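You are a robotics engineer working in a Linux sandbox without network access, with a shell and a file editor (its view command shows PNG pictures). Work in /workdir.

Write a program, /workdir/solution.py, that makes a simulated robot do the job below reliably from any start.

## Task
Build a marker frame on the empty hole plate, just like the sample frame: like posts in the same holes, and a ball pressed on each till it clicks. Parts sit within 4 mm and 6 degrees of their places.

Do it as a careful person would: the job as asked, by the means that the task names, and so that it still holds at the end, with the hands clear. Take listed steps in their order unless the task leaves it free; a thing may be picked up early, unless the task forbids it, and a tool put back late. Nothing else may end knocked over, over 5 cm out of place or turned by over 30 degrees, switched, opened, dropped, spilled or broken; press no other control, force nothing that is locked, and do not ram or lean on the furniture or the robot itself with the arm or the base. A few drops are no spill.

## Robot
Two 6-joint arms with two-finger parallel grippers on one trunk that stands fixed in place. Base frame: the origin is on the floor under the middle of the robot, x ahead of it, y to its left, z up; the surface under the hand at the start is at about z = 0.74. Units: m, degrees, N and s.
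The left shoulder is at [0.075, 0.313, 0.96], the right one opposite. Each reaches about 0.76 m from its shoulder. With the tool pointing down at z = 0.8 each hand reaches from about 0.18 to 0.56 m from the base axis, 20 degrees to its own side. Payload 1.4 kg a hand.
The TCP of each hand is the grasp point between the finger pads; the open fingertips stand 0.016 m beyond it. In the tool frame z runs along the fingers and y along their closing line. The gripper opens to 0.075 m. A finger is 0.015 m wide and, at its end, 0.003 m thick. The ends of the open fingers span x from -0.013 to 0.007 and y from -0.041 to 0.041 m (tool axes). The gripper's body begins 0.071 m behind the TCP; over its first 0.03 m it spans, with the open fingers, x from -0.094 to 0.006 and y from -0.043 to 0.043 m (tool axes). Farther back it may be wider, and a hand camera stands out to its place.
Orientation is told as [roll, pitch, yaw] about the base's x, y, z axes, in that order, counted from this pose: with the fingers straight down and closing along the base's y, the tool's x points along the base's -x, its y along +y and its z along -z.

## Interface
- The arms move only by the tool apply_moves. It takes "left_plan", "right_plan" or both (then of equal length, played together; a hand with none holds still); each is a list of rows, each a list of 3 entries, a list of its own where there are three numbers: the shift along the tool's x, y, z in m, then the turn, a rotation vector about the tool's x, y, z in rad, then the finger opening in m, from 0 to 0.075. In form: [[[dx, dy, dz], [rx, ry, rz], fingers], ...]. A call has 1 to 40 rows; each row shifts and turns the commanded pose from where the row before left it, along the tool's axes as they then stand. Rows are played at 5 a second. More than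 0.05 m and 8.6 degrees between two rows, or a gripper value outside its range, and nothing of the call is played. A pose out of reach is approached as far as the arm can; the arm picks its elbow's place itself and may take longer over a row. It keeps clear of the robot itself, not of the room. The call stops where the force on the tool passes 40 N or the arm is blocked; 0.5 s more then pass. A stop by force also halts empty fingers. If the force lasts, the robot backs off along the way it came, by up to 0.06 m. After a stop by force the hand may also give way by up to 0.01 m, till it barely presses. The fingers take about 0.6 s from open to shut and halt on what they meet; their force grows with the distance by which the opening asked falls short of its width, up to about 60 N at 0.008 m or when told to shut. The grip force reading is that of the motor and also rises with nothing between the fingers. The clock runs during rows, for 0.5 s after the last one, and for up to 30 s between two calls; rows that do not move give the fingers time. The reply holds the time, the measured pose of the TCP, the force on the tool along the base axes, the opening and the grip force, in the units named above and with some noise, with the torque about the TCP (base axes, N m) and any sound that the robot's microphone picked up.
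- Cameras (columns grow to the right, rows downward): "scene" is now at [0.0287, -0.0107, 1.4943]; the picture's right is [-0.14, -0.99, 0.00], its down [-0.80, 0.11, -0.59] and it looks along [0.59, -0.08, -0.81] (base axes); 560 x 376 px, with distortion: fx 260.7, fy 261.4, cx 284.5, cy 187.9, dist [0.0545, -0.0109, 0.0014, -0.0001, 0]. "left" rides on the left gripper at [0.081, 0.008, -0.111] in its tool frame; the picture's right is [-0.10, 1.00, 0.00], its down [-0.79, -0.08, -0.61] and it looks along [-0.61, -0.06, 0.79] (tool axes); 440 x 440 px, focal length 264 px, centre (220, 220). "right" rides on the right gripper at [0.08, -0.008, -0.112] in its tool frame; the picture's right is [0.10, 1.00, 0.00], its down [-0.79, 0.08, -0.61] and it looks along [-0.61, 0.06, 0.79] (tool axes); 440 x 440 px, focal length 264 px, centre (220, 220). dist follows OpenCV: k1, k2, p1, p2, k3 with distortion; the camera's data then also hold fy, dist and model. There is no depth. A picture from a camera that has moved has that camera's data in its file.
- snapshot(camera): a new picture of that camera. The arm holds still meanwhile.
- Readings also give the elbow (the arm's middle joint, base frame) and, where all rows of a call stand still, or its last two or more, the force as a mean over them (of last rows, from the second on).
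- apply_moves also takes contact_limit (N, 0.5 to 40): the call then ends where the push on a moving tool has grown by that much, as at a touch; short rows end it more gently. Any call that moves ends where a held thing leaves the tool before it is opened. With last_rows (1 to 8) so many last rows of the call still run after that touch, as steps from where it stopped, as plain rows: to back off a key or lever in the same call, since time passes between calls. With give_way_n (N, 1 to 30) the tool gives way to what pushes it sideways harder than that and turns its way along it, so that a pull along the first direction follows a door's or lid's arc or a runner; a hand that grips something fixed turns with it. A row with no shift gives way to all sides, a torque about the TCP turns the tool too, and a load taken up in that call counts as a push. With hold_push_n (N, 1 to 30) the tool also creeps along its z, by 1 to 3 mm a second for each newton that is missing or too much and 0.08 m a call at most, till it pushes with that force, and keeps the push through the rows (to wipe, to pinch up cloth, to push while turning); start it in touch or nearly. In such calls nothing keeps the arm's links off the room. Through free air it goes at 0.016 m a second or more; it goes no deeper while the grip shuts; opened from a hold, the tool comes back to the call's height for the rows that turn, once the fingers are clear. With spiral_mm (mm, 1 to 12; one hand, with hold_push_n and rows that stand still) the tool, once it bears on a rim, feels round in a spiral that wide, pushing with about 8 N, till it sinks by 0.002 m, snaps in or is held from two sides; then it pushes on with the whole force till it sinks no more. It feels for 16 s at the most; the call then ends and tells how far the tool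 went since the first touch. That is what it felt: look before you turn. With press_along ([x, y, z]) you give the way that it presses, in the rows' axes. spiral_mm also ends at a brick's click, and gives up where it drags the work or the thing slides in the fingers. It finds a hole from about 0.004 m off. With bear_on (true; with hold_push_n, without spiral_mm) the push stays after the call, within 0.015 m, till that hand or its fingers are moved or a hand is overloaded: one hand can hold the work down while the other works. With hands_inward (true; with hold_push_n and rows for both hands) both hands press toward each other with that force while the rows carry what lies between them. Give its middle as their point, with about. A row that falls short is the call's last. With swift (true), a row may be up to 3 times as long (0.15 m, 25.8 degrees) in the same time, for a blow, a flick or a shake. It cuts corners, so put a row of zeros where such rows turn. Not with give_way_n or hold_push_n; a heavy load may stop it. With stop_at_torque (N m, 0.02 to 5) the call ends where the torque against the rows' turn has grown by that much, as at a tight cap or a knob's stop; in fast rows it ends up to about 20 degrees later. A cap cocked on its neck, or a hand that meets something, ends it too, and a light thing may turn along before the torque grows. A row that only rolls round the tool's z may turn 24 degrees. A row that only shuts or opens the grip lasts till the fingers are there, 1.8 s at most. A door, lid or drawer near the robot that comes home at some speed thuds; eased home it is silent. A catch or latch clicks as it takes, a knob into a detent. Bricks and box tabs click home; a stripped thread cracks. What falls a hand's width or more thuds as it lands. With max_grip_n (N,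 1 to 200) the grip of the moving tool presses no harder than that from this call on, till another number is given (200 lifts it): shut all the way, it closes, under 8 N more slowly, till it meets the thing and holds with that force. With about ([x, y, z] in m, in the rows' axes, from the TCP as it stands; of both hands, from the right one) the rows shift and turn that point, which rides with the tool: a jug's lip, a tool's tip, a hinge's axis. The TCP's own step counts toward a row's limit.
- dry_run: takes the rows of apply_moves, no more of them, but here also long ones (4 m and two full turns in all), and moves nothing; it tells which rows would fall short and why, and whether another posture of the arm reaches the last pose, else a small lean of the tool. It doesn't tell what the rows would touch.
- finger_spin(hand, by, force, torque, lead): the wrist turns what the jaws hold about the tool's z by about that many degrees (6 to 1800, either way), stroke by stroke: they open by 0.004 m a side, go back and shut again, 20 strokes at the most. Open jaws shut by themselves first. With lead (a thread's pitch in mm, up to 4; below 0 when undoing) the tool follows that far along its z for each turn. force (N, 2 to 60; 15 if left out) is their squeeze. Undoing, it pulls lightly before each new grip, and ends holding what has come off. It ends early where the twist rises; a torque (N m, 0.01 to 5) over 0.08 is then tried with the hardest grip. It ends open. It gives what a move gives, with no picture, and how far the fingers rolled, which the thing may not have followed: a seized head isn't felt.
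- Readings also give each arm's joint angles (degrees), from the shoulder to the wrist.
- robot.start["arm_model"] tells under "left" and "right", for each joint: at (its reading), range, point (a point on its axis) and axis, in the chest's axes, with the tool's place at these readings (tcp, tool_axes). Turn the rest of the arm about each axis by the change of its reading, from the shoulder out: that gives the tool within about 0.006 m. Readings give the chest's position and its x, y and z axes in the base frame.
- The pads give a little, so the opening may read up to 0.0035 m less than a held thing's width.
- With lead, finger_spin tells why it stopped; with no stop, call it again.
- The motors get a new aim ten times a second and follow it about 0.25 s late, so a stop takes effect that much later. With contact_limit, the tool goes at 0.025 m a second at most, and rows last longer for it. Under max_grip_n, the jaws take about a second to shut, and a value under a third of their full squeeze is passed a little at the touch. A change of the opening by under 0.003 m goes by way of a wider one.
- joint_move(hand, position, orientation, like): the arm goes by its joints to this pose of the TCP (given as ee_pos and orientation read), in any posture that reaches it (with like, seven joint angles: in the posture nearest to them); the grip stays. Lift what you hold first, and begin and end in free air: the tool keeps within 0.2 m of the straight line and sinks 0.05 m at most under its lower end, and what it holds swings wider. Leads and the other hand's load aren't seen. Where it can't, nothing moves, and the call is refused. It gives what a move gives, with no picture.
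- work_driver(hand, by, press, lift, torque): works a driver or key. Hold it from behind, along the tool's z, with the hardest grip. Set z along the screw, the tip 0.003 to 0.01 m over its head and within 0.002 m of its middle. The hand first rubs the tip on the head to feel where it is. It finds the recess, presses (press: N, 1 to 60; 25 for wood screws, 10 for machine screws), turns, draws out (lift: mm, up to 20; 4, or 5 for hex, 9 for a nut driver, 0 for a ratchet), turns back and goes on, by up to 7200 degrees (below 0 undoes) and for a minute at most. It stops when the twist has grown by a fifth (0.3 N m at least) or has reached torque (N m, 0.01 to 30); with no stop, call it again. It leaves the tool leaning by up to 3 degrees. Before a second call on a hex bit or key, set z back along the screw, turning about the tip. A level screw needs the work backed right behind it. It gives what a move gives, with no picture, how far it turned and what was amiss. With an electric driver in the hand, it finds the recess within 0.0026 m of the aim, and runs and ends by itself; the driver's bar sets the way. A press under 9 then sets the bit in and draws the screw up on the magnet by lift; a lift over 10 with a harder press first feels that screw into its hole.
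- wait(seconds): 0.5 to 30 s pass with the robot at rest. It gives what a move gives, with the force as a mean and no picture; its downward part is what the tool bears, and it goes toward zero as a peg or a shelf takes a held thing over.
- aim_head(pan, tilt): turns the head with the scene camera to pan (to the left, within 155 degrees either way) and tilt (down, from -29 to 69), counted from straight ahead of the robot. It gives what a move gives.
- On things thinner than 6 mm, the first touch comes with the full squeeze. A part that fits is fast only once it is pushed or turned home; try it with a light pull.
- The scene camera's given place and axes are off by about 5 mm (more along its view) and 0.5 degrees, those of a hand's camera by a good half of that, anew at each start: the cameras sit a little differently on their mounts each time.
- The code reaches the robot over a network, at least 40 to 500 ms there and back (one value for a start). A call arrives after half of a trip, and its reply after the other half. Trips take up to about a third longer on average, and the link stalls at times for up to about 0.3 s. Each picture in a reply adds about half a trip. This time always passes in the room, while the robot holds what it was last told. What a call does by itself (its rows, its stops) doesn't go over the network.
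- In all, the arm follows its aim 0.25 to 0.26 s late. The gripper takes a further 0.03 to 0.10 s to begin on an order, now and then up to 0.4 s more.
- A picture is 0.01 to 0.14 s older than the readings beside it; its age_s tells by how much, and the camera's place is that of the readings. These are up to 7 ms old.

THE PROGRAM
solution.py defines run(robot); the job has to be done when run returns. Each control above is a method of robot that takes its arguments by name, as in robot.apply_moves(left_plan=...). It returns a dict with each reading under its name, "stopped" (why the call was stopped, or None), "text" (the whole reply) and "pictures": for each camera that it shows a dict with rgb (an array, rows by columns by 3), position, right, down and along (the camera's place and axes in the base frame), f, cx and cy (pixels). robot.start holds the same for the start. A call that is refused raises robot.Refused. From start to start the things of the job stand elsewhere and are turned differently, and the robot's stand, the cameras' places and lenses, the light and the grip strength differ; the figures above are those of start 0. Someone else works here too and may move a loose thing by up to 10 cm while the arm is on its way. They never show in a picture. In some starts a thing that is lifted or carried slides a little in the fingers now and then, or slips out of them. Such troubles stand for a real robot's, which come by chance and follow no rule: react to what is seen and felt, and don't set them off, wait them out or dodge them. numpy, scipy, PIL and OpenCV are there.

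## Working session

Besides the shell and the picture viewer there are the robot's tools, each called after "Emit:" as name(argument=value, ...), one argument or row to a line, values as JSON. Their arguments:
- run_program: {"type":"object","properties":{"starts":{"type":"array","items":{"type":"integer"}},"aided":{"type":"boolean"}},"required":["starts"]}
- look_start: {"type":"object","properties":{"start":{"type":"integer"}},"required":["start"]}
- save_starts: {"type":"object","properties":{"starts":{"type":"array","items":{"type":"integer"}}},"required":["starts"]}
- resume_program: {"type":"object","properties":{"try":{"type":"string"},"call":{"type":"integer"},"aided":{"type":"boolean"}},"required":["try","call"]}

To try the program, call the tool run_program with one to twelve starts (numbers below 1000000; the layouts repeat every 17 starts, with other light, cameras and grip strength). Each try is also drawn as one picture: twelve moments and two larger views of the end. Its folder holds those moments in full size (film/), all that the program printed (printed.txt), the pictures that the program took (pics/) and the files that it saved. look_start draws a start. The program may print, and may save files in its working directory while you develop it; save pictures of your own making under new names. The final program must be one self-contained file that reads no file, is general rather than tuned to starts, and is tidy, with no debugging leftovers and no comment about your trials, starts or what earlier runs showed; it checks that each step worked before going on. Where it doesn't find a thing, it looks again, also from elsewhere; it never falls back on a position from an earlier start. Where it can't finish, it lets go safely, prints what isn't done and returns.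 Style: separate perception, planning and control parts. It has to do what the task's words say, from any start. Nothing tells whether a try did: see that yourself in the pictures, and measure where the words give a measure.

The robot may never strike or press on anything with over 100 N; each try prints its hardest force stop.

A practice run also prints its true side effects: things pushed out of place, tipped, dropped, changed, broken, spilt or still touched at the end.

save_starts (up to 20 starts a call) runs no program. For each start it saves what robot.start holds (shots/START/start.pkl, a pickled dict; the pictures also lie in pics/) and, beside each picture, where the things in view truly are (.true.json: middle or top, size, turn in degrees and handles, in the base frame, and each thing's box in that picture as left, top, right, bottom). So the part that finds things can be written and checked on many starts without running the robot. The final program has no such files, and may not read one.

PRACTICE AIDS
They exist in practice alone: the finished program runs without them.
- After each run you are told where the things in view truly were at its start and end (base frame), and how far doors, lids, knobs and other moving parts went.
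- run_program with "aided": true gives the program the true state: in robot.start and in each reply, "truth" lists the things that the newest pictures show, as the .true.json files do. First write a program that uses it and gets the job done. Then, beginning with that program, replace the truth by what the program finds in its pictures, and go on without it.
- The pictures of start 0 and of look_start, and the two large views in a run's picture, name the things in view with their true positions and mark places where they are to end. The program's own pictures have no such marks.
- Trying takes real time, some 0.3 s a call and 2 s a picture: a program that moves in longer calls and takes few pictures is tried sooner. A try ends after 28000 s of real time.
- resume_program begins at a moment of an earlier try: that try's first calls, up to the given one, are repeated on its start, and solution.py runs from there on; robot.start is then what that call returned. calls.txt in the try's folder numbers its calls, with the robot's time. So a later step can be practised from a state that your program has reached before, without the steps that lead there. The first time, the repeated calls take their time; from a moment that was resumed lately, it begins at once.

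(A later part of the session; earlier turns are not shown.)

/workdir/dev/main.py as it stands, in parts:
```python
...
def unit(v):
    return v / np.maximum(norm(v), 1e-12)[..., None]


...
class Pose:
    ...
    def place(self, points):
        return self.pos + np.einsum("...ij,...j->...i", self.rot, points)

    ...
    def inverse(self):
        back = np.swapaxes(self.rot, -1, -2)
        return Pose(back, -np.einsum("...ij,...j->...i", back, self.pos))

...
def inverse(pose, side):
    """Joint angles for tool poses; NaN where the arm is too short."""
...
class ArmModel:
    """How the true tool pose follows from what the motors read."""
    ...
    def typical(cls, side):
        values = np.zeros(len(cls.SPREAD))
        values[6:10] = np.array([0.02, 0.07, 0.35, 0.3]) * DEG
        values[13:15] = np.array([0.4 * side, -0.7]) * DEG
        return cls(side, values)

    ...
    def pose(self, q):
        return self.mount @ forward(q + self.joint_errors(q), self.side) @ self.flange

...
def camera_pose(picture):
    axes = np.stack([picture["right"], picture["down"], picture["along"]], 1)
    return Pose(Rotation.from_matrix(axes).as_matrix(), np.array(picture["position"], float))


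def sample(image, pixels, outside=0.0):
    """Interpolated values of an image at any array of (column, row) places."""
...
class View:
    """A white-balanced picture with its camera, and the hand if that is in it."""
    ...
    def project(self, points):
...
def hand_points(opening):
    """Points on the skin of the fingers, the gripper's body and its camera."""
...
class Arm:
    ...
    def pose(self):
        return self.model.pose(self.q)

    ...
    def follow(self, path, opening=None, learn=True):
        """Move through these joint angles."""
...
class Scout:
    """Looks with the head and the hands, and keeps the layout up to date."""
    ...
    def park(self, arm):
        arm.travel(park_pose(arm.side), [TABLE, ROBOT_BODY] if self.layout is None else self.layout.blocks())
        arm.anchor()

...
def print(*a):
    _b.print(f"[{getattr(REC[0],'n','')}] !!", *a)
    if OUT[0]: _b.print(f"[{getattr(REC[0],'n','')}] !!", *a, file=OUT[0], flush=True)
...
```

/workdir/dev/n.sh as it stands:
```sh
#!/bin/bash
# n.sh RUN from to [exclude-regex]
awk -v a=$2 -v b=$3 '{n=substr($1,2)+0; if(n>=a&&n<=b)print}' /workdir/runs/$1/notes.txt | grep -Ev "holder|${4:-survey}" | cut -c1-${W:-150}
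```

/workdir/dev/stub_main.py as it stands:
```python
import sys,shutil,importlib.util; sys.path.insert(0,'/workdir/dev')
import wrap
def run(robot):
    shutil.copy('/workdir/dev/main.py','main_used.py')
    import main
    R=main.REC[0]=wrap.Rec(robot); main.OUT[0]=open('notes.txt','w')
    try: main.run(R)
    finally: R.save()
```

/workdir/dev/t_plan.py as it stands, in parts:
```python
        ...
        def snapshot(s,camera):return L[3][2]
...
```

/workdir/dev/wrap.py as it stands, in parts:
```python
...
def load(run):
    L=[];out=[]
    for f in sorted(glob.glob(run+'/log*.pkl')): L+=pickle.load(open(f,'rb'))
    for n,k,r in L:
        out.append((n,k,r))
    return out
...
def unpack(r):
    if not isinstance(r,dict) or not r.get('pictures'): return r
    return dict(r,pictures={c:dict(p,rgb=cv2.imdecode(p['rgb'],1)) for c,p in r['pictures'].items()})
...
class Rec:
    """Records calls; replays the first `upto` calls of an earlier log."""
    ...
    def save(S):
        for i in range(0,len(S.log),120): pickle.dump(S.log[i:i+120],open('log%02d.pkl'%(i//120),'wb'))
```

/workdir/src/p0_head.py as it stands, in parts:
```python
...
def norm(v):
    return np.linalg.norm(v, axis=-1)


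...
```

View /workdir/dev/v/m.png

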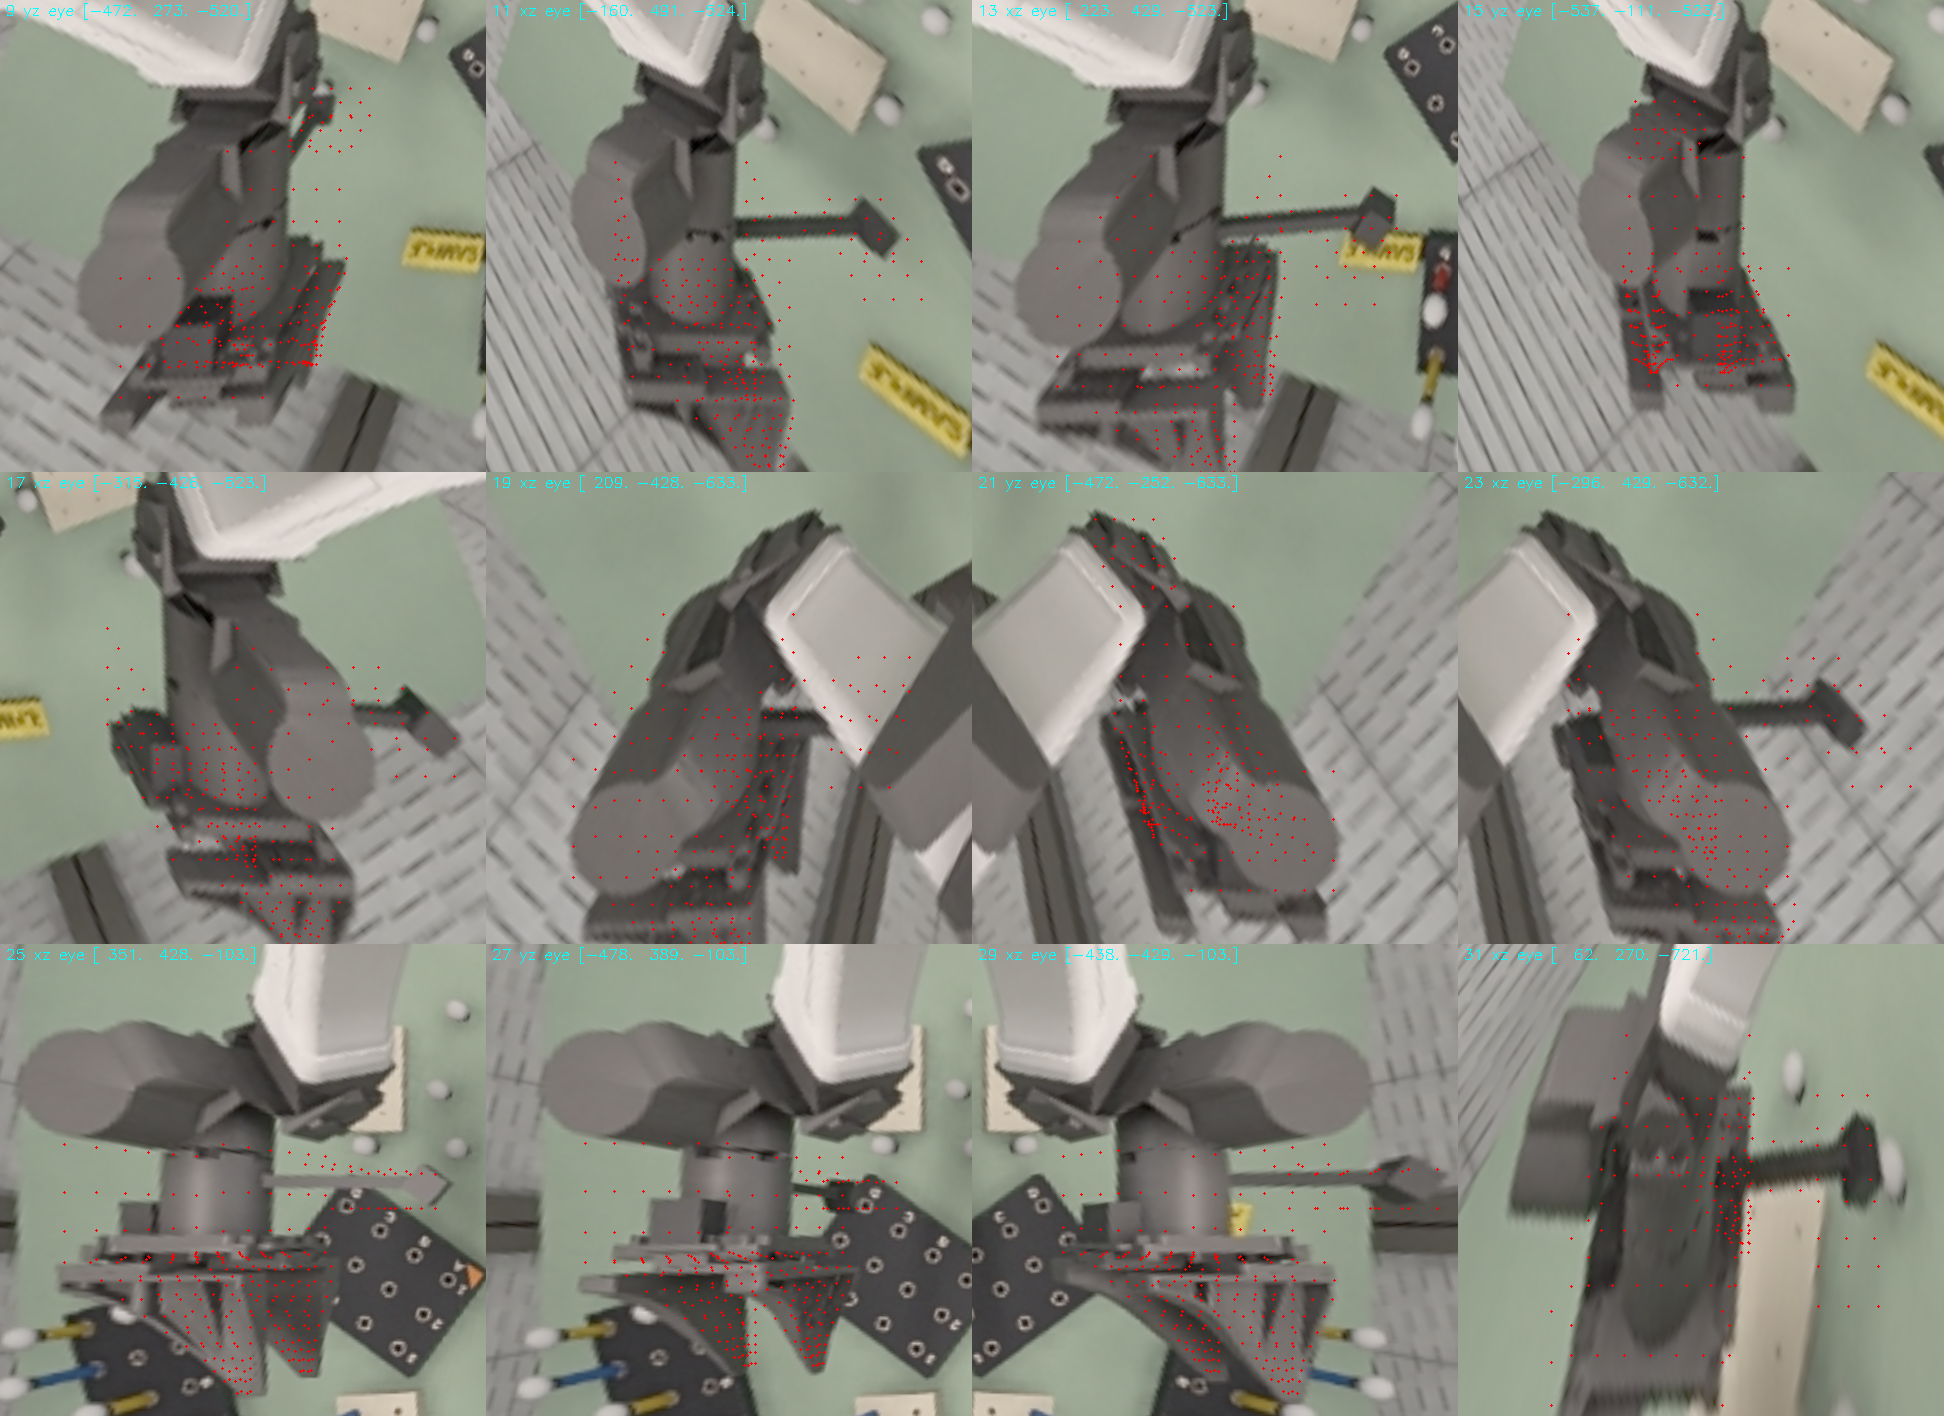

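```bash
cd /workdir; cat > dev/e6.py <<'E'
import sys,shutil; sys.path.insert(0,'/workdir/dev')
import wrap,numpy as np
def run(robot):
    import main as M
    R=M.REC[0]=wrap.Rec(robot)
    try:
        S=M.Scout(R); a=S.arms[-1]; l=S.arms[1]
        S.park(l); S.park(a)
        R.aim_head(pan=-30,tilt=52)
        def go(q,op=None):
            q=np.array(q)*M.DEG; n=int(np.abs(q-a.q).max()/(5*M.DEG))+2
            a.follow(np.linspace(a.q,q,n)[1:],op); R.snapshot(camera='scene')
        for op,rolls in ((0.044,range(-90,91,15)),(0.024,range(90,-91,-30))):
            for roll in rolls: go([-10,10,130,-50,45,roll],op)
        go([-10,10,130,-50,90,0]);go([10,10,130,10,90,0]);go([10,10,130,40,30,0])
    finally: R.save()
E
cp dev/e6.py solution.py
```

```text
(no output)
```

Emit:
run_program(
  starts=[0],
  aided=true,
)

```text
start 0: the program ran to its end; ended at 69 s after 53 calls; force stops 0; side effects: none; picture: runs/023_start0/film.png
truly, at the start (base frame, m): hole plate middle [0.501, 0.048, 0.75], turned -36.0 degrees; short post middle [0.348, 0.238, 0.765], turned -143.0 degrees; short post middle [0.47, 0.349, 0.765], turned -22.0 degrees; medium post middle [0.473, 0.251, 0.779], turned -87.0 degrees; medium post middle [0.521, 0.295, 0.779], turned -87.0 degrees; long post middle [0.525, 0.211, 0.788], turned -87.0 degrees; long post middle [0.523, 0.253, 0.788], turned -87.0 degrees; marker ball middle [0.408, -0.104, 0.756], turned 20.0 degrees; marker ball middle [0.518, -0.107, 0.756], turned -175.0 degrees; marker ball middle [0.636, -0.2, 0.756], turned 129.0 degrees; marker ball middle [0.409, -0.27, 0.756], turned -151.0 degrees; marker ball middle [0.532, -0.297, 0.756], turned -126.0 degrees; marker ball middle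 [0.431, -0.174, 0.756], turned -30.0 degrees; post holder middle [0.498, 0.252, 0.75], turned -87.0 degrees; ball holder middle [0.525, -0.19, 0.748], turned -90.0 degrees
truly, at the end (base frame, m): hole plate middle [0.501, 0.048, 0.75], turned -36.0 degrees; short post middle [0.348, 0.238, 0.765], turned -143.0 degrees; short post middle [0.47, 0.349, 0.765], turned -22.0 degrees; medium post middle [0.473, 0.251, 0.779], turned -87.0 degrees; medium post middle [0.521, 0.295, 0.779], turned -87.0 degrees; long post middle [0.525, 0.211, 0.788], turned -87.0 degrees; long post middle [0.523, 0.253, 0.788], turned -87.0 degrees; marker ball middle [0.408, -0.104, 0.756], turned 20.0 degrees; marker ball middle [0.518, -0.107, 0.756], turned -175.0 degrees; marker ball middle [0.636, -0.2, 0.756], turned 129.0 degrees; marker ball middle [0.532, -0.297, 0.756], turned -126.0 degrees; ball holder middle [0.525, -0.19, 0.748], turned -90.0 degrees; post holder middle [0.498, 0.252, 0.75], turned -87.0 degrees
```

```bash
cd /workdir; cat > dev/r19.py <<'E'
import sys;sys.path.insert(0,'/workdir/dev');import wrap,glob,numpy as np,cv2
import main as M
L=wrap.load('/workdir/runs/023_start0');name='right';ims=[]
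sel=eval(sys.argv[1]); c=-1; s=0.6
for n,(k,a,r) in enumerate(L):
    if k=='snapshot':
        c+=1
        if c not in sel: continue
        m=n
        while name+'_orientation' not in L[m][2]: m-=1
        rr=L[m][2]; q=np.delete(rr['right_joint angles'],2)*M.DEG
        P=M.ArmModel.typical(-1).pose(q)
        p=wrap.unpack(r)['pictures']['scene']; V=M.View(p,M.camera_pose(p),M.TABLE_COLOUR)
        o=np.array([-0.044,0,-0.07]); e=P.inverse().place(V.eye)-o; nrm=M.unit(e*[1,1,0]); d=np.cross([0,0,1],nrm)
        u,z=np.meshgrid(np.arange(-130,130,s),np.arange(-210,30,s))
        pts=(u[...,None]*d+z[...,None]*np.array([0,0,1]))*1e-3+o*[1,1,0]
        im=M.sample(p['rgb'].astype(np.float32),V.project(P.place(pts)))
        im=np.ascontiguousarray((np.clip(im/255,0,1)**0.7*255).astype(np.uint8)[...,::-1])
        hp=M.hand_points(round(rr['right_opening'],3))
        if hasattr(M,'wrist_points'): hp=np.vstack([hp,M.wrist_points(q,-1)])
        dd=hp-o-e; t=-(e@nrm)/(dd@nrm); h=(e+dd*t[:,None])*1000
        for w in h: cv2.circle(im,(int((w@d+130)/s),int((w[2]-70+210)/s)),1,(0,0,255),-1)
        for g in range(-120,121,20): cv2.line(im,(int((g+130)/s),392),(int((g+130)/s),399),(255,0,0),2 if g==0 else 1)
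        cv2.putText(im,f"{c} right={np.round(d[:2],2)} ez={e[2]*1000:.0f}",(5,15),0,0.5,(0,0,0),1)
        ims.append(im)
ims+= [0*ims[0]]*(-len(ims)%4)
cv2.imwrite('/workdir/dev/v/m.png',np.vstack([np.hstack(ims[i:i+4]) for i in range(0,len(ims),4)]))
E
python3 dev/r19.py "range(12)"
```

```text
(no output)
```

View /workdir/dev/v/m.png

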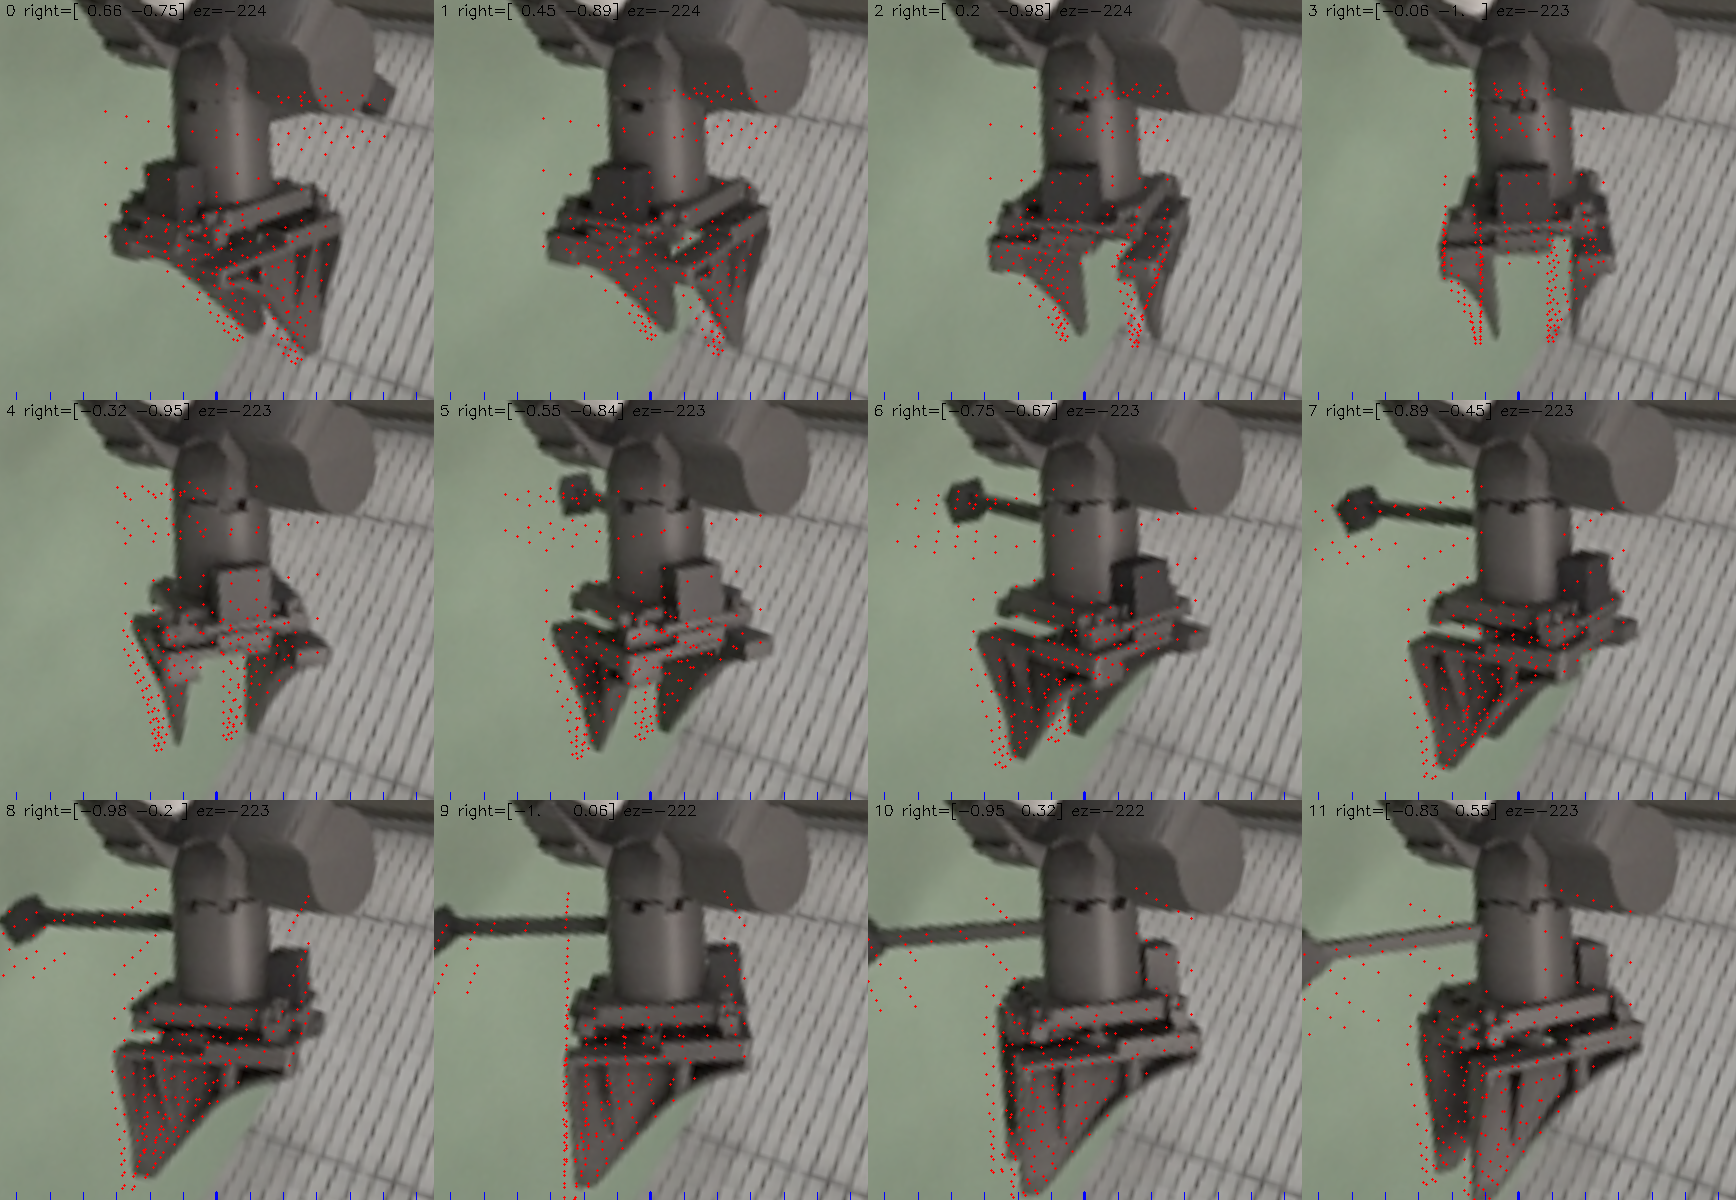

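```bash
cd /workdir; cp dev/stub_main.py solution.py; for r in 021_start18 021_start20 021_start21 021_start23 021_start27 021_start31 021_start32; do echo == $r; grep -nE "SET DOWN|down |gripping.*\[ ?-?0\.[2-9]|MOVE.*False" runs/$r/notes.txt | grep -B2 -A4 "SET DOWN" | grep -v "^--" | cut -d: -f2- | cut -c1-140; done
```

```text
== 021_start18
[384] MOVE -1 b@[ 512.3 -192.2  752. ]ax[-0.08  0.5  -0.86] ball at A3 137.70 48.72 False None 
[393]r gripping [ 1.57 -0.6   9.05] [-0.66  0.01  0.75] 
[395]r SET DOWN b@[340. 140. 752.]ax[0.49 0.87 0.04] 22.27 
[399]r down [1.1  0.37 1.01]  F=[-1. -0.  2.] w=22.5 
[405] MOVE 1 b@[340. 140. 752.]ax[0.49 0.87 0.04] ball at A3 48.85 17.10 False None 
[409]l gripping [2.27 1.31 9.43] [-0.56 -0.03 -0.83] 
[411]l SET DOWN b@[360. 240. 760.] 0.44 
[414]l down [-1.51 -1.56  0.45]  F=[-3.  0.  7.] w=21.9 
[435] MOVE -1 b@[284.  196.3 752. ]ax[-0.25 -0.92  0.29] ball at A3 -22.02 25.25 False None 
[451]r gripping [ 2.55 -0.14  8.29] [ 0.39 -0.02 -0.92] 
[453]r SET DOWN b@[ 340. -240.  760.] 0.42 
[457]r down [-0.43  0.27  1.43]  F=[-1. -1.  3.] w=22.4 
[469]r gripping [ 0.23 -0.2   5.01] [-0.18  0.   -0.98] 
== 021_start20
[292] MOVE -1 b@[ 665.  -183.2  752. ]ax[-0.83 -0.48  0.29] ball at A3 -28.00 28.73 False None 
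[296]r gripping [ 0.37 -1.03  8.94] [ 0.48  0.   -0.88] 
[298]r SET DOWN b@[ 340. -260.  760.] 0.44 
[301]r down [-0.02  1.4   1.4 ]  F=[-0. -0.  2.] w=22.8 
[328]l gripping [-0.07  0.27  4.63] [-0.63  0.01 -0.77] 
[355]r gripping [-1.53 -0.93  3.35] [-0.64  0.01 -0.77] 
[386] MOVE -1 b@[ 277.2 -223.9  752. ]ax[-0.74  0.61  0.29] ball at A3 -106.03 41.25 False None 
[390]r gripping [ 1.77 -1.54  9.1 ] [ 0.96 -0.03  0.27] 
[392]r SET DOWN b@[300. 120. 752.]ax[-0.51  0.82  0.25] 24.85 
[395]r down [1.74 1.16 2.31]  F=[-1. -0.  4.] w=22.4 
[401] MOVE 1 b@[300. 120. 752.]ax[-0.51  0.82  0.25] ball at A3 -33.47 17.62 False None 
[412]l gripping [ 2.6  -0.53  8.28] [ 0.51 -0.13 -0.85] 
[414]l SET DOWN b@[360. 280. 760.] 0.99 
[417]l down [ 0.06 -0.9  -0.98]  F=[ 1. -1.  2.] w=22.4 
[429]l gripping [-0.38  0.66  4.51] [-0.18 -0.   -0.98] 
== 021_start21
== 021_start23
== 021_start27
[245] MOVE -1 b@[ 655.6 -203.9  752. ]ax[-0.61  0.74  0.29] ball at D1 -27.85 32.27 False None 
[270]r gripping [1.76 0.45 8.56] [ 0.47  0.13 -0.87] 
[272]r SET DOWN b@[ 300. -120.  760.] 1.10 
[275]r down [-1.43 -1.85 -0.18]  F=[-1. -2.  1.] w=22.7 
[287]r gripping [-1.9  -0.58  3.95] [-0.5   0.   -0.87] 
[340]r gripping [-0.67 -0.36  4.71] [-0.26  0.   -0.97] 
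[369]r gripping [-2.43 -0.75  2.82] [-0.63  0.   -0.78] 
[391] MOVE -1 b@[375.4 -99.  752. ]ax[0.44 0.85 0.29] ball at D1 79.02 38.62 False None 
[397]r gripping [2.83 0.45 8.73] [-0.98 -0.02 -0.19] 
[399]r SET DOWN b@[ 300. -120.  752.]ax[0.19 0.94 0.29] 17.18 
[402]r down [-1.37 -1.49 -0.09]  F=[-0.  0.  5.] w=22.2 
[408] MOVE -1 b@[ 300. -120.  752.]ax[0.19 0.94 0.29] ball at D1 37.26 15.67 False None 
[416]r gripping [3.28 0.17 9.25] [-0.61 -0.01 -0.79] 
[419]r SET DOWN b@[340. 200. 760.] 0.54 
[422]r down [-1.61 -4.12  0.22]  F=[-2. -2.  0.] w=22.4 
[434]l gripping [-0.53 -0.52  5.68] [-0.26 -0.   -0.97] 
== 021_start31
[237] MOVE 1 s@[741.2 129.9 755. ] short post at A1 57.00 20.45 False None 
[241]l gripping [12.6   0.65 18.03] [-0.83  0.   -0.55] 
[243]l SET DOWN s@[400.  20. 755.] 0.00 
[246]l down [ 1.86 -0.79 -1.31]  F=[-1.  1.  1.] w=11.5 
[256]r gripping [ 6.26  0.19 24.56] [-0.34  0.   -0.94] 
[282]r gripping [-1.52 -0.02  4.43] [-0.42  0.01 -0.91] 
[331]r gripping [0.95 0.09 4.94] [-0.35 -0.01 -0.94] 
[356]r gripping [1.41 0.04 4.82] [-0.43  0.   -0.9 ] 
[382]r gripping [-1.04  0.3   4.05] [-0.64  0.   -0.77] 
[397]r SET DOWN b@[ 420. -240.  760.] 1.13 
[400]r down [ 2.77 -1.56 -0.67]  F=[-0. -1.  1.] w=22.9 
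[427]r gripping [-3.21  0.61  2.9 ] [-0.54 -0.02 -0.84] 
[453]l gripping [0.79 0.42 4.79] [-0.75 -0.01 -0.67] 
== 021_start32
[382] MOVE -1 b@[606.6 -88.  752. ]ax[0.96 0.04 0.29] ball at C3 118.01 51.26 False None 
[391]r gripping [1.02 0.29 8.78] [-0.88  0.03  0.47] 
[393]r SET DOWN b@[ 320. -160.  752.]ax[0.45 0.84 0.3 ] 18.39 
[396]r down [ 0.58  1.64 -1.1 ]  F=[-2.  0.  4.] w=22.4 
[402] MOVE -1 b@[ 320. -160.  752.]ax[0.45 0.84 0.3 ] ball at C3 36.78 15.65 False None 
[437]r gripping [ 4.9  -5.24 22.48] [-0.5  -0.03 -0.87] 
[452] MOVE -1 b@[ 292.3 -194.   752. ]ax[0.36 0.89 0.29] ball at C3 34.00 24.51 False None 
[456]r gripping [ 0.13 -1.1   8.66] [-0.56  0.06 -0.83] 
[458]r SET DOWN b@[340. -20. 760.] 0.62 
[461]r down [ 2.65  1.53 -0.68]  F=[-0.  0. -1.] w=22.2 
```

```bash
cd /workdir; cat > dev/trk.py <<'E'
"""trk.py RUN a b x y : all truth reports of balls/posts within 12 cm of (x,y), calls a..b"""
import sys;sys.path.insert(0,'/workdir/dev');import wrap,glob,numpy as np
L=wrap.load(sorted(glob.glob('/workdir/runs/'+sys.argv[1]))[0]);a,b=map(int,sys.argv[2:4]);p=np.array(list(map(float,sys.argv[4:6])))
for n in range(a,b+1):
    k,kw,r=L[n]
    s=''
    if isinstance(r,dict):
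        for h in('left','right'):
            if h+'_plan' in kw: s=f"rows {len(kw[h+'_plan'])} op {kw[h+'_plan'][-1][2]:.3f} pos {r[h+'_ee_pos']} ori {r[h+'_orientation']} w {r[h+'_opening']} F {r[h+'_force']} {r.get('heard') or ''}"
        T=[(t['name'][:8],t['centre'],t['tilt'],t.get('yaw')) for t in r.get('truth') or [] if t['name'].endswith(('ball','post')) and np.linalg.norm(np.array(t['centre'][:2])-p)<0.1]
        print(n,k,s,T or '')
E
python3 dev/trk.py 021_start18 411 420 .36 .24;python3 dev/trk.py 021_start20 298 307 .34 -.26;python3 dev/trk.py 021_start27 272 281 .30 -.12; echo OK; python3 dev/trk.py 021_start18 453 462 .34 -.24;python3 dev/trk.py 021_start20 414 422 .36 .28;python3 dev/trk.py 021_start27 419 427 .34 .2;python3 dev/trk.py 021_start32 458 466 .34 -.02
```

```text
411 apply_moves rows 7 op 0.000 pos [0.3505, 0.1523, 0.78] ori [-1.4, 39.8, 61.5] w 0.0219 F [-0.2, 0.0, -0.3]  [('marker b', [0.347, 0.142, 0.772], 90, -28.0)]
412 apply_moves rows 26 op 0.000 pos [0.3601, 0.2376, 0.7924] ori [-3.8, -35.1, -7.7] w 0.0219 F [0.5, -0.3, -0.5]  [('marker b', [0.362, 0.239, 0.775], 17, -144.0)]
413 snapshot  [('marker b', [0.362, 0.239, 0.775], 17, -144.0)]
414 apply_moves rows 11 op 0.000 pos [0.3612, 0.2376, 0.774] ori [-3.7, -35.4, -7.8] w 0.0219 F [-3.3, 0.5, 7.2]  [('marker b', [0.364, 0.238, 0.757], 17, -144.0)]
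415 apply_moves rows 2 op 0.000 pos [0.3616, 0.2374, 0.7747] ori [-3.8, -35.5, -7.7] w 0.0219 F [-1.6, 0.5, 2.3]  [('marker b', [0.364, 0.238, 0.757], 17, -144.0)]
416 apply_moves rows 2 op 0.044 pos [0.3617, 0.2373, 0.7748] ori [-3.8, -35.5, -7.7] w 0.0446 F [-0.4, -0.1, -0.2]  [('marker b', [0.358, 0.238, 0.756], 3, -147.0)]
417 apply_moves rows 7 op 0.044 pos [0.3637, 0.2367, 0.8202] ori [-3.8, -35.6, -7.7] w 0.0446 F [-0.3, -0.1, -0.5]  [('marker b', [0.359, 0.239, 0.756], 0, -147.0)]
418 apply_moves rows 22 op 0.044 pos [0.2767, 0.3969, 0.9582] ori [-0.4, -1.3, 10.7] w 0.0446 F [-0.3, 0.6, -0.5]  [('marker b', [0.359, 0.239, 0.756], 0, -147.0)]
419 joint_move  [('marker b', [0.359, 0.239, 0.756], 0, -147.0)]
420 snapshot  [('marker b', [0.359, 0.239, 0.756], 0, -147.0)]
298 apply_moves rows 7 op 0.000 pos [0.6589, -0.1887, 0.776] ori [4.8, -42.7, 24.9] w 0.0228 F [-0.1, 0.7, -1.2]  
299 apply_moves rows 33 op 0.000 pos [0.3421, -0.2589, 0.7923] ori [-0.4, 31.5, -3.1] w 0.0228 F [-1.0, -0.9, -0.6]  [('marker b', [0.338, -0.258, 0.775], 13, -16.0)]
300 snapshot  [('marker b', [0.338, -0.258, 0.775], 13, -16.0)]
301 apply_moves rows 12 op 0.000 pos [0.3425, -0.2588, 0.7736] ori [-0.5, 31.4, -3.0] w 0.0228 F [-0.1, -0.5, 2.5]  [('marker b', [0.338, -0.258, 0.757], 13, -16.0)]
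302 apply_moves rows 2 op 0.000 pos [0.3423, -0.2581, 0.7736] ori [-0.4, 31.4, -2.9] w 0.0228 F [-1.0, 0.2, 0.0]  [('marker b', [0.338, -0.258, 0.757], 13, -16.0)]
303 apply_moves rows 2 op 0.045 pos [0.3423, -0.2578, 0.7736] ori [-0.4, 31.4, -2.9] w 0.0444 F [-0.6, -0.5, -0.2]  [('marker b', [0.338, -0.255, 0.756], 0, -17.0)]
304 apply_moves rows 7 op 0.045 pos [0.3445, -0.2575, 0.8198] ori [-0.4, 31.1, -2.8] w 0.0444 F [0.1, -0.1, 0.1]  [('marker b', [0.338, -0.255, 0.756], 0, -17.0)]
305 apply_moves rows 16 op 0.045 pos [0.2707, -0.3919, 0.9618] ori [0.9, 2.3, -13.2] w 0.0444 F [0.0, 0.4, 0.0]  [('marker b', [0.338, -0.255, 0.756], 0, -17.0)]
306 joint_move  [('marker b', [0.338, -0.255, 0.756], 0, -17.0)]
307 snapshot  [('marker b', [0.338, -0.255, 0.756], 0, -17.0)]
272 apply_moves rows 7 op 0.000 pos [0.6469, -0.2026, 0.7773] ori [-0.8, -42.5, -32.9] w 0.0227 F [0.7, 0.1, -0.5]  [('marker b', [0.369, -0.1, 0.752], 90, -35.0)]
273 apply_moves rows 33 op 0.000 pos [0.3002, -0.1184, 0.79] ori [10.4, 29.6, 43.6] w 0.0227 F [0.0, 0.5, -0.7]  [('marker b', [0.369, -0.1, 0.752], 90, -35.0), ('marker b', [0.297, -0.12, 0.775], 7, -67.0)]
274 snapshot  [('marker b', [0.369, -0.1, 0.752], 90, -35.0), ('marker b', [0.297, -0.12, 0.775], 7, -67.0)]
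275 apply_moves rows 11 op 0.000 pos [0.2974, -0.1181, 0.7706] ori [10.6, 29.7, 43.8] w 0.0227 F [-1.3, -2.2, 1.3]  [('marker b', [0.369, -0.1, 0.752], 90, -35.0), ('marker b', [0.295, -0.121, 0.756], 7, -67.0)]
276 apply_moves rows 2 op 0.000 pos [0.2977, -0.1185, 0.7709] ori [10.6, 29.7, 43.7] w 0.0227 F [0.5, 0.1, -0.4]  [('marker b', [0.369, -0.1, 0.752], 90, -35.0), ('marker b', [0.295, -0.121, 0.756], 7, -67.0)]
277 apply_moves rows 2 op 0.045 pos [0.2978, -0.1185, 0.7709] ori [10.5, 29.7, 43.7] w 0.0446 F [-1.3, -0.6, -1.3]  [('marker b', [0.369, -0.1, 0.752], 90, -35.0), ('marker b', [0.297, -0.122, 0.756], 0, -67.0)]
278 apply_moves rows 7 op 0.045 pos [0.2999, -0.1175, 0.8147] ori [10.5, 29.7, 43.7] w 0.0446 F [1.4, 0.3, 0.6]  [('marker b', [0.369, -0.1, 0.752], 90, -35.0), ('marker b', [0.297, -0.122, 0.756], 0, -67.0)]
279 apply_moves rows 21 op 0.045 pos [0.2693, -0.3924, 0.9589] ori [1.3, 1.4, -10.6] w 0.0446 F [0.6, 0.0, -0.3]  [('marker b', [0.369, -0.1, 0.752], 90, -35.0), ('marker b', [0.297, -0.122, 0.756], 0, -67.0)]
280 joint_move  [('marker b', [0.369, -0.1, 0.752], 90, -35.0), ('marker b', [0.297, -0.122, 0.756], 0, -67.0)]
281 snapshot  [('marker b', [0.369, -0.1, 0.752], 90, -35.0), ('marker b', [0.297, -0.122, 0.756], 0, -67.0)]
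OK
453 apply_moves rows 7 op 0.000 pos [0.279, 0.2005, 0.7936] ori [1.6, -52.5, 74.0] w 0.0224 F [-0.1, 0.4, 0.2]  
454 apply_moves rows 40 op 0.000 pos [0.3491, -0.2361, 0.7995] ori [-2.0, 21.5, 7.4] w 0.0224 F [0.1, 0.2, -0.4]  [('marker b', [0.347, -0.239, 0.791], 2, -156.0)]
455 apply_moves rows 4 op 0.000 pos [0.3497, -0.2362, 0.7838] ori [-2.1, 21.3, 7.4] w 0.0224 F [-0.6, 0.9, 0.1]  [('marker b', [0.347, -0.239, 0.775], 2, -156.0)]
456 snapshot  [('marker b', [0.347, -0.239, 0.775], 2, -156.0)]
457 apply_moves rows 12 op 0.000 pos [0.3492, -0.2361, 0.7648] ori [-2.1, 21.6, 7.4] w 0.0224 F [-0.8, -0.9, 3.4]  [('marker b', [0.347, -0.239, 0.756], 2, -156.0)]
458 apply_moves rows 2 op 0.000 pos [0.3494, -0.2365, 0.7653] ori [-2.1, 21.6, 7.3] w 0.0224 F [0.6, -1.0, 0.8]  [('marker b', [0.347, -0.239, 0.756], 2, -156.0)]
459 apply_moves rows 2 op 0.044 pos [0.3494, -0.2364, 0.7653] ori [-2.1, 21.6, 7.4] w 0.044 F [0.0, 0.2, 0.1]  [('marker b', [0.347, -0.24, 0.756], 0, -156.0)]
460 apply_moves rows 7 op 0.044 pos [0.3498, -0.236, 0.8093] ori [-2.1, 21.4, 7.4] w 0.044 F [-0.7, -0.5, -0.7]  [('marker b', [0.347, -0.24, 0.756], 0, -156.0)]
461 apply_moves rows 16 op 0.044 pos [0.2773, -0.4009, 0.9622] ori [-1.3, -1.8, -12.3] w 0.044 F [0.3, -0.2, 0.1]  [('marker b', [0.347, -0.24, 0.756], 0, -156.0)]
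462 joint_move  [('marker b', [0.347, -0.24, 0.756], 0, -156.0)]
414 apply_moves rows 7 op 0.000 pos [0.3009, 0.1152, 0.7874] ori [-0.5, -44.4, -73.0] w 0.0224 F [-0.3, -0.4, -1.0]  
415 apply_moves rows 30 op 0.000 pos [0.3634, 0.2756, 0.7824] ori [-9.0, 28.8, -13.7] w 0.0224 F [0.0, 0.7, -0.1]  [('marker b', [0.36, 0.277, 0.776], 4, 5.0)]
416 snapshot  [('marker b', [0.36, 0.277, 0.776], 4, 5.0)]
417 apply_moves rows 11 op 0.000 pos [0.3634, 0.2754, 0.7623] ori [-9.1, 29.3, -13.8] w 0.0224 F [1.1, -1.0, 1.9]  [('marker b', [0.36, 0.277, 0.756], 4, 5.0)]
418 apply_moves rows 2 op 0.000 pos [0.3634, 0.2753, 0.7625] ori [-9.2, 29.2, -13.8] w 0.0224 F [-0.8, 1.4, 0.6]  [('marker b', [0.36, 0.277, 0.756], 4, 5.0)]
419 apply_moves rows 2 op 0.044 pos [0.3634, 0.2752, 0.7626] ori [-9.2, 29.2, -13.8] w 0.0446 F [-0.9, -0.2, -1.0]  [('marker b', [0.36, 0.278, 0.756], 0, 5.0)]
420 apply_moves rows 7 op 0.044 pos [0.3641, 0.2754, 0.807] ori [-9.2, 29.1, -13.8] w 0.0446 F [-1.2, 0.2, -0.4]  [('marker b', [0.36, 0.278, 0.756], 0, 5.0)]
421 apply_moves rows 17 op 0.044 pos [0.2722, 0.3967, 0.9611] ori [0.3, -1.8, 11.2] w 0.0446 F [0.4, 0.3, 0.6]  [('marker b', [0.36, 0.278, 0.756], 0, 5.0)]
422 joint_move  [('marker b', [0.36, 0.278, 0.756], 0, 5.0)]
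419 apply_moves rows 7 op 0.000 pos [0.2926, -0.1165, 0.785] ori [2.5, 36.0, 79.0] w 0.0224 F [-0.6, -0.9, 0.7]  [('medium p', [0.427, 0.154, 0.779], 0, -171.0), ('marker b', [0.427, 0.154, 0.82], 0, 19.0)]
420 apply_moves rows 30 op 0.000 pos [0.334, 0.1968, 0.791] ori [1.6, -37.2, 59.6] w 0.0224 F [0.5, 0.6, -0.3]  [('medium p', [0.427, 0.154, 0.779], 0, -171.0), ('marker b', [0.334, 0.199, 0.774], 18, -104.0), ('marker b', [0.427, 0.154, 0.82], 0, 19.0)]
421 snapshot  [('medium p', [0.427, 0.154, 0.779], 0, -171.0), ('marker b', [0.334, 0.199, 0.774], 18, -104.0), ('marker b', [0.427, 0.154, 0.82], 0, 19.0)]
422 apply_moves rows 11 op 0.000 pos [0.333, 0.194, 0.7735] ori [1.6, -36.7, 59.5] w 0.0224 F [-1.5, -2.3, 0.0]  [('medium p', [0.427, 0.154, 0.779], 0, -171.0), ('marker b', [0.333, 0.196, 0.757], 18, -104.0), ('marker b', [0.427, 0.154, 0.82], 0, 19.0)]
423 apply_moves rows 2 op 0.000 pos [0.333, 0.1942, 0.7743] ori [1.6, -36.7, 59.5] w 0.0224 F [-0.4, -0.8, -0.2]  [('medium p', [0.427, 0.154, 0.779], 0, -171.0), ('marker b', [0.333, 0.196, 0.757], 18, -104.0), ('marker b', [0.427, 0.154, 0.82], 0, 19.0)]
424 apply_moves rows 2 op 0.044 pos [0.3332, 0.1941, 0.7744] ori [1.6, -36.7, 59.5] w 0.044 F [-0.6, 0.6, 0.5]  [('medium p', [0.427, 0.154, 0.779], 0, -171.0), ('marker b', [0.331, 0.192, 0.756], 2, -103.0), ('marker b', [0.427, 0.154, 0.82], 0, 19.0)]
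425 apply_moves rows 7 op 0.044 pos [0.3338, 0.1951, 0.8205] ori [1.6, -36.6, 59.6] w 0.044 F [1.1, 0.0, 0.4]  [('medium p', [0.427, 0.154, 0.779], 0, -171.0), ('marker b', [0.331, 0.191, 0.756], 0, -103.0), ('marker b', [0.427, 0.154, 0.82], 0, 19.0)]
426 apply_moves rows 40 op 0.044 pos [0.2652, -0.3941, 0.9606] ori [0.7, 2.1, -10.4] w 0.044 F [-0.9, 0.9, -0.3]  [('medium p', [0.427, 0.154, 0.779], 0, -171.0), ('marker b', [0.331, 0.191, 0.756], 0, -103.0), ('marker b', [0.427, 0.154, 0.82], 0, 19.0)]
427 joint_move  [('medium p', [0.427, 0.154, 0.779], 0, -171.0), ('marker b', [0.331, 0.191, 0.756], 0, -103.0), ('marker b', [0.427, 0.154, 0.82], 0, 19.0)]
458 apply_moves rows 7 op 0.000 pos [0.292, -0.187, 0.7811] ori [0.5, 38.9, 67.8] w 0.0222 F [0.1, 0.0, -0.5]  
459 apply_moves rows 28 op 0.000 pos [0.3387, -0.0238, 0.7889] ori [5.2, -33.6, 36.9] w 0.0222 F [-0.5, 0.8, -0.5]  [('marker b', [0.341, -0.024, 0.776], 3, -34.0)]
460 snapshot  [('marker b', [0.341, -0.024, 0.776], 3, -34.0)]
461 apply_moves rows 11 op 0.000 pos [0.3409, -0.0213, 0.769] ori [5.3, -34.4, 36.8] w 0.0222 F [-0.1, 0.0, -0.8]  [('marker b', [0.344, -0.021, 0.756], 3, -34.0)]
462 apply_moves rows 2 op 0.000 pos [0.3408, -0.0209, 0.7691] ori [5.2, -34.4, 36.9] w 0.0222 F [-0.5, -0.9, 0.2]  [('marker b', [0.344, -0.021, 0.756], 3, -34.0)]
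463 apply_moves rows 2 op 0.044 pos [0.3411, -0.0211, 0.7692] ori [5.3, -34.4, 36.8] w 0.0444 F [-0.6, 0.4, -0.2]  [('marker b', [0.344, -0.02, 0.756], 0, -34.0)]
464 apply_moves rows 7 op 0.044 pos [0.3416, -0.0209, 0.8141] ori [5.3, -34.4, 36.9] w 0.0444 F [-0.5, -0.1, -0.6]  [('marker b', [0.344, -0.02, 0.756], 0, -34.0)]
465 apply_moves rows 26 op 0.044 pos [0.2715, -0.3945, 0.9589] ori [0.5, 0.5, -10.6] w 0.0444 F [0.0, -0.2, -0.2]  [('marker b', [0.344, -0.02, 0.756], 0, -34.0)]
466 joint_move  [('marker b', [0.344, -0.02, 0.756], 0, -34.0)]
```

```bash
cd /workdir; W=170 bash dev/n.sh 021_start18 420 452 "survey|refit"; python3 dev/trk.py 021_start18 420 435 .33 .22 | cut -c1-260; echo;  W=170 bash dev/n.sh 021_start20 307 386 "survey|refit|steer|held|plate|post|gap|truth"; python3 dev/trk.py 021_start20 307 386 .31 -.24 | grep marker | awk '{print $1, $(NF-5),$(NF-4),$(NF-3),$(NF-2),$(NF-1)}' | uniq -f1
```

```text
[420] MOVE 1 b@[360. 240. 760.] ball at A3 10.00 0.43 True None 
[422] !! the ball is not where it was
[430] MOVE 1 b@[281.5 196.  760. ] ball at A3 10.00 0.68 True None 
[432] settle 755.33 -0.88 -3.33 margin -62.80 
[432] study 0.56 0.82 b@[284.  196.3 752. ]ax[-0.25 -0.92  0.29] 
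[435] MOVE -1 b@[284.  196.3 752. ]ax[-0.25 -0.92  0.29] ball at A3 -22.02 25.25 False None 
[437] settle 754.69 -1.71 -2.69 margin -104.77 
[437] study 0.90 0.85 b@[281.9 197.4 752. ]ax[-0.2  -0.94  0.29] 
[439]r at 0.93 b@[285.  206.8 752. ]ax[-0.2  -0.94  0.29] [ -1.8  -11.11   1.27] 
[439]r steer [-4.44  4.59  4.12] 
[440]r steer [-2.02  4.72  5.02] 
[441]r steer [-2.24  5.45  5.8 ] 
[442]r steer [5.42 5.77 5.47] 
[444]r at 0.85 b@[282.6 203.8 752. ]ax[-0.2  -0.94  0.29] [-1.13 -7.74  1.31] 
[444]r steer [ 6.68 -0.28 -1.88] 
[445]r steer [ 6.5  -0.08 -0.48] 
[446]r steer [-1.39 -0.3  -0.27] 
[447]r steer [-1.58  0.31  0.35] 
[449]r at 0.95 b@[282.9 206.8 752. ]ax[-0.2  -0.94  0.29] [ -1.71 -11.05   1.41] 
[449]r steer [-2.1   1.15  0.34] 
[450]r steer [-0.15  1.14  0.62] 
[451]r at 0.85 b@[282.5 206.1 752. ]ax[-0.2  -0.94  0.29] [ -1.59 -10.34   1.43] 
[451]r steer [-0.22  1.23  0.36] 
[451] settle 753.42 -3.37 -1.42 margin -152.23 
[451]r gripping [ 2.55 -0.14  8.29] [ 0.39 -0.02 -0.92] 
[452]r gripped  F=[ 1. -0.  0.] w=22.4 
420 snapshot  [('marker b', [0.359, 0.239, 0.756], 0, -147.0)]
421 apply_moves rows 16 op 0.050 pos [0.3635, 0.2377, 0.8382] ori [-1.5, -11.7, -9.3] w 0.0499 F [-1.5, -0.1, 0.4]  [('marker b', [0.291, 0.2, 0.751], 73, -63.0)]
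422 snapshot  [('marker b', [0.291, 0.2, 0.751], 73, -63.0)]
423 apply_moves rows 2 op 0.050 pos [0.3636, 0.2374, 0.8383] ori [-1.5, -11.7, -9.3] w 0.0499 F [-0.6, -0.5, -0.8]  [('marker b', [0.291, 0.2, 0.751], 73, -63.0)]
424 apply_moves rows 2 op 0.050 pos [0.3636, 0.2374, 0.8383] ori [-1.5, -11.7, -9.3] w 0.0499 F [-2.2, -1.3, -0.4]  [('marker b', [0.291, 0.2, 0.751], 73, -63.0)]
425 apply_moves rows 7 op 0.050 pos [0.3627, 0.2371, 0.8834] ori [-1.5, -11.3, -9.4] w 0.0499 F [0.5, 0.1, 0.2]  [('marker b', [0.291, 0.2, 0.751], 73, -63.0)]
426 apply_moves rows 15 op 0.050 pos [0.2772, 0.3978, 0.9601] ori [-0.3, -1.6, 10.4] w 0.0499 F [0.6, 0.2, -0.4]  [('marker b', [0.291, 0.2, 0.751], 73, -63.0)]
427 joint_move  [('marker b', [0.291, 0.2, 0.751], 73, -63.0)]
428 apply_moves rows 5 op 0.044 pos [0.2765, -0.399, 0.9622] ori [-0.9, -1.8, -12.5] w 0.0442 F [-0.9, -0.7, -0.2]  [('marker b', [0.291, 0.2, 0.751], 73, -63.0)]
429 joint_move  [('marker b', [0.291, 0.2, 0.751], 73, -63.0)]
430 snapshot  [('marker b', [0.291, 0.2, 0.751], 73, -63.0)]
431 apply_moves rows 18 op 0.050 pos [0.2888, 0.1914, 0.8415] ori [0.1, -12.7, -59.6] w 0.0499 F [0.4, -0.2, 0.5]  [('marker b', [0.291, 0.2, 0.751], 73, -63.0)]
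432 snapshot  [('marker b', [0.291, 0.2, 0.751], 73, -63.0)]
433 apply_moves rows 18 op 0.050 pos [0.2782, 0.3976, 0.9603] ori [-0.3, -1.6, 10.4] w 0.0499 F [1.2, -0.4, 0.9]  [('marker b', [0.291, 0.2, 0.751], 73, -63.0)]
434 joint_move  [('marker b', [0.291, 0.2, 0.751], 73, -63.0)]
435 snapshot  [('marker b', [0.291, 0.2, 0.751], 73, -63.0)]

[307] MOVE -1 b@[ 340. -260.  760.] ball at A1 10.00 0.43 True None 
[309] !! the ball is not where it was
[317] MOVE -1 b@[ 273.5 -222.   760. ] ball at A1 5.00 0.73 True None 
[319] settle 754.63 -1.80 -2.63 margin -67.81 
[319] study 1.00 0.79 b@[ 277.2 -223.9  752. ]ax[-0.74  0.61  0.29] 
[322] MOVE 1 b@[606.  -12.5 760. ] ball at A1 39.00 3.61 True None 
[324] settle 759.37 3.97 0.63 margin 38.49 
[324] study 1.00 0.69 b@[605.4 -10.8 760. ] 
[326]l at 0.61 b@[605.9 -10.6 760. ] [-0.31  0.2   0.11] 
[328]l at 0.74 b@[606.4 -11.1 760. ] [-0.95  0.61  0.35] 
[328] settle 759.80 4.00 0.20 margin 118.52 
[328]l gripping [-0.07  0.27  4.63] [-0.63  0.01 -0.77] 
[329]l gripped  F=[ 0. -0. -1.] w=22.7 
[337]l dipped [ 0.41 -1.31 -3.5 ]  F=[-1.  1.  0.] w=22.7 
[339]l pushed 9 [-1.3   2.98 -5.84]  F=[-0. -1. 10.] w=22.7 
[340]l pushed 14 [ -3.83   3.8  -11.83]  F=[ 0. -2. 16.] w=22.7 snap
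[347] MOVE -1 b@[639.5 -68.  760. ] ball at C3 39.00 4.44 True None 
[349] settle 758.44 3.19 1.56 margin 37.57 
[349] study 0.88 0.79 b@[637.9 -64.1 760. ] 
[351]r at 0.71 b@[636.9 -64.1 760. ] [ 0.65  0.63 -0.27] 
[355]r at 0.75 b@[637.3 -65.5 760. ] [ 1.23  1.18 -0.44] 
[355] settle 759.42 3.97 0.58 margin 117.07 
[355]r gripping [-1.53 -0.93  3.35] [-0.64  0.01 -0.77] 
[356]r gripped  F=[-0.  0.  0.] w=22.7 
[366]r dipped [ 4.54  1.75 -0.66]  F=[-2.  1.  3.] w=22.7 
[368]r pushed 5 [ 4.3   0.58 -1.96]  F=[0. 0. 7.] w=22.7 
[377]r dipped [ 5.23  1.21 -4.01]  F=[-1. -1.  3.] w=22.7 
[379]r pushed 9 [-3.72 -2.85 -6.73]  F=[-1.  0. 10.] w=22.7 snap
[386] MOVE -1 b@[ 277.2 -223.9  752. ]ax[-0.74  0.61  0.29] ball at A3 -106.03 41.25 False None 
307 b', [0.338, -0.255, 0.756], 0,
308 b', [0.278, -0.227, 0.751], 73,
```

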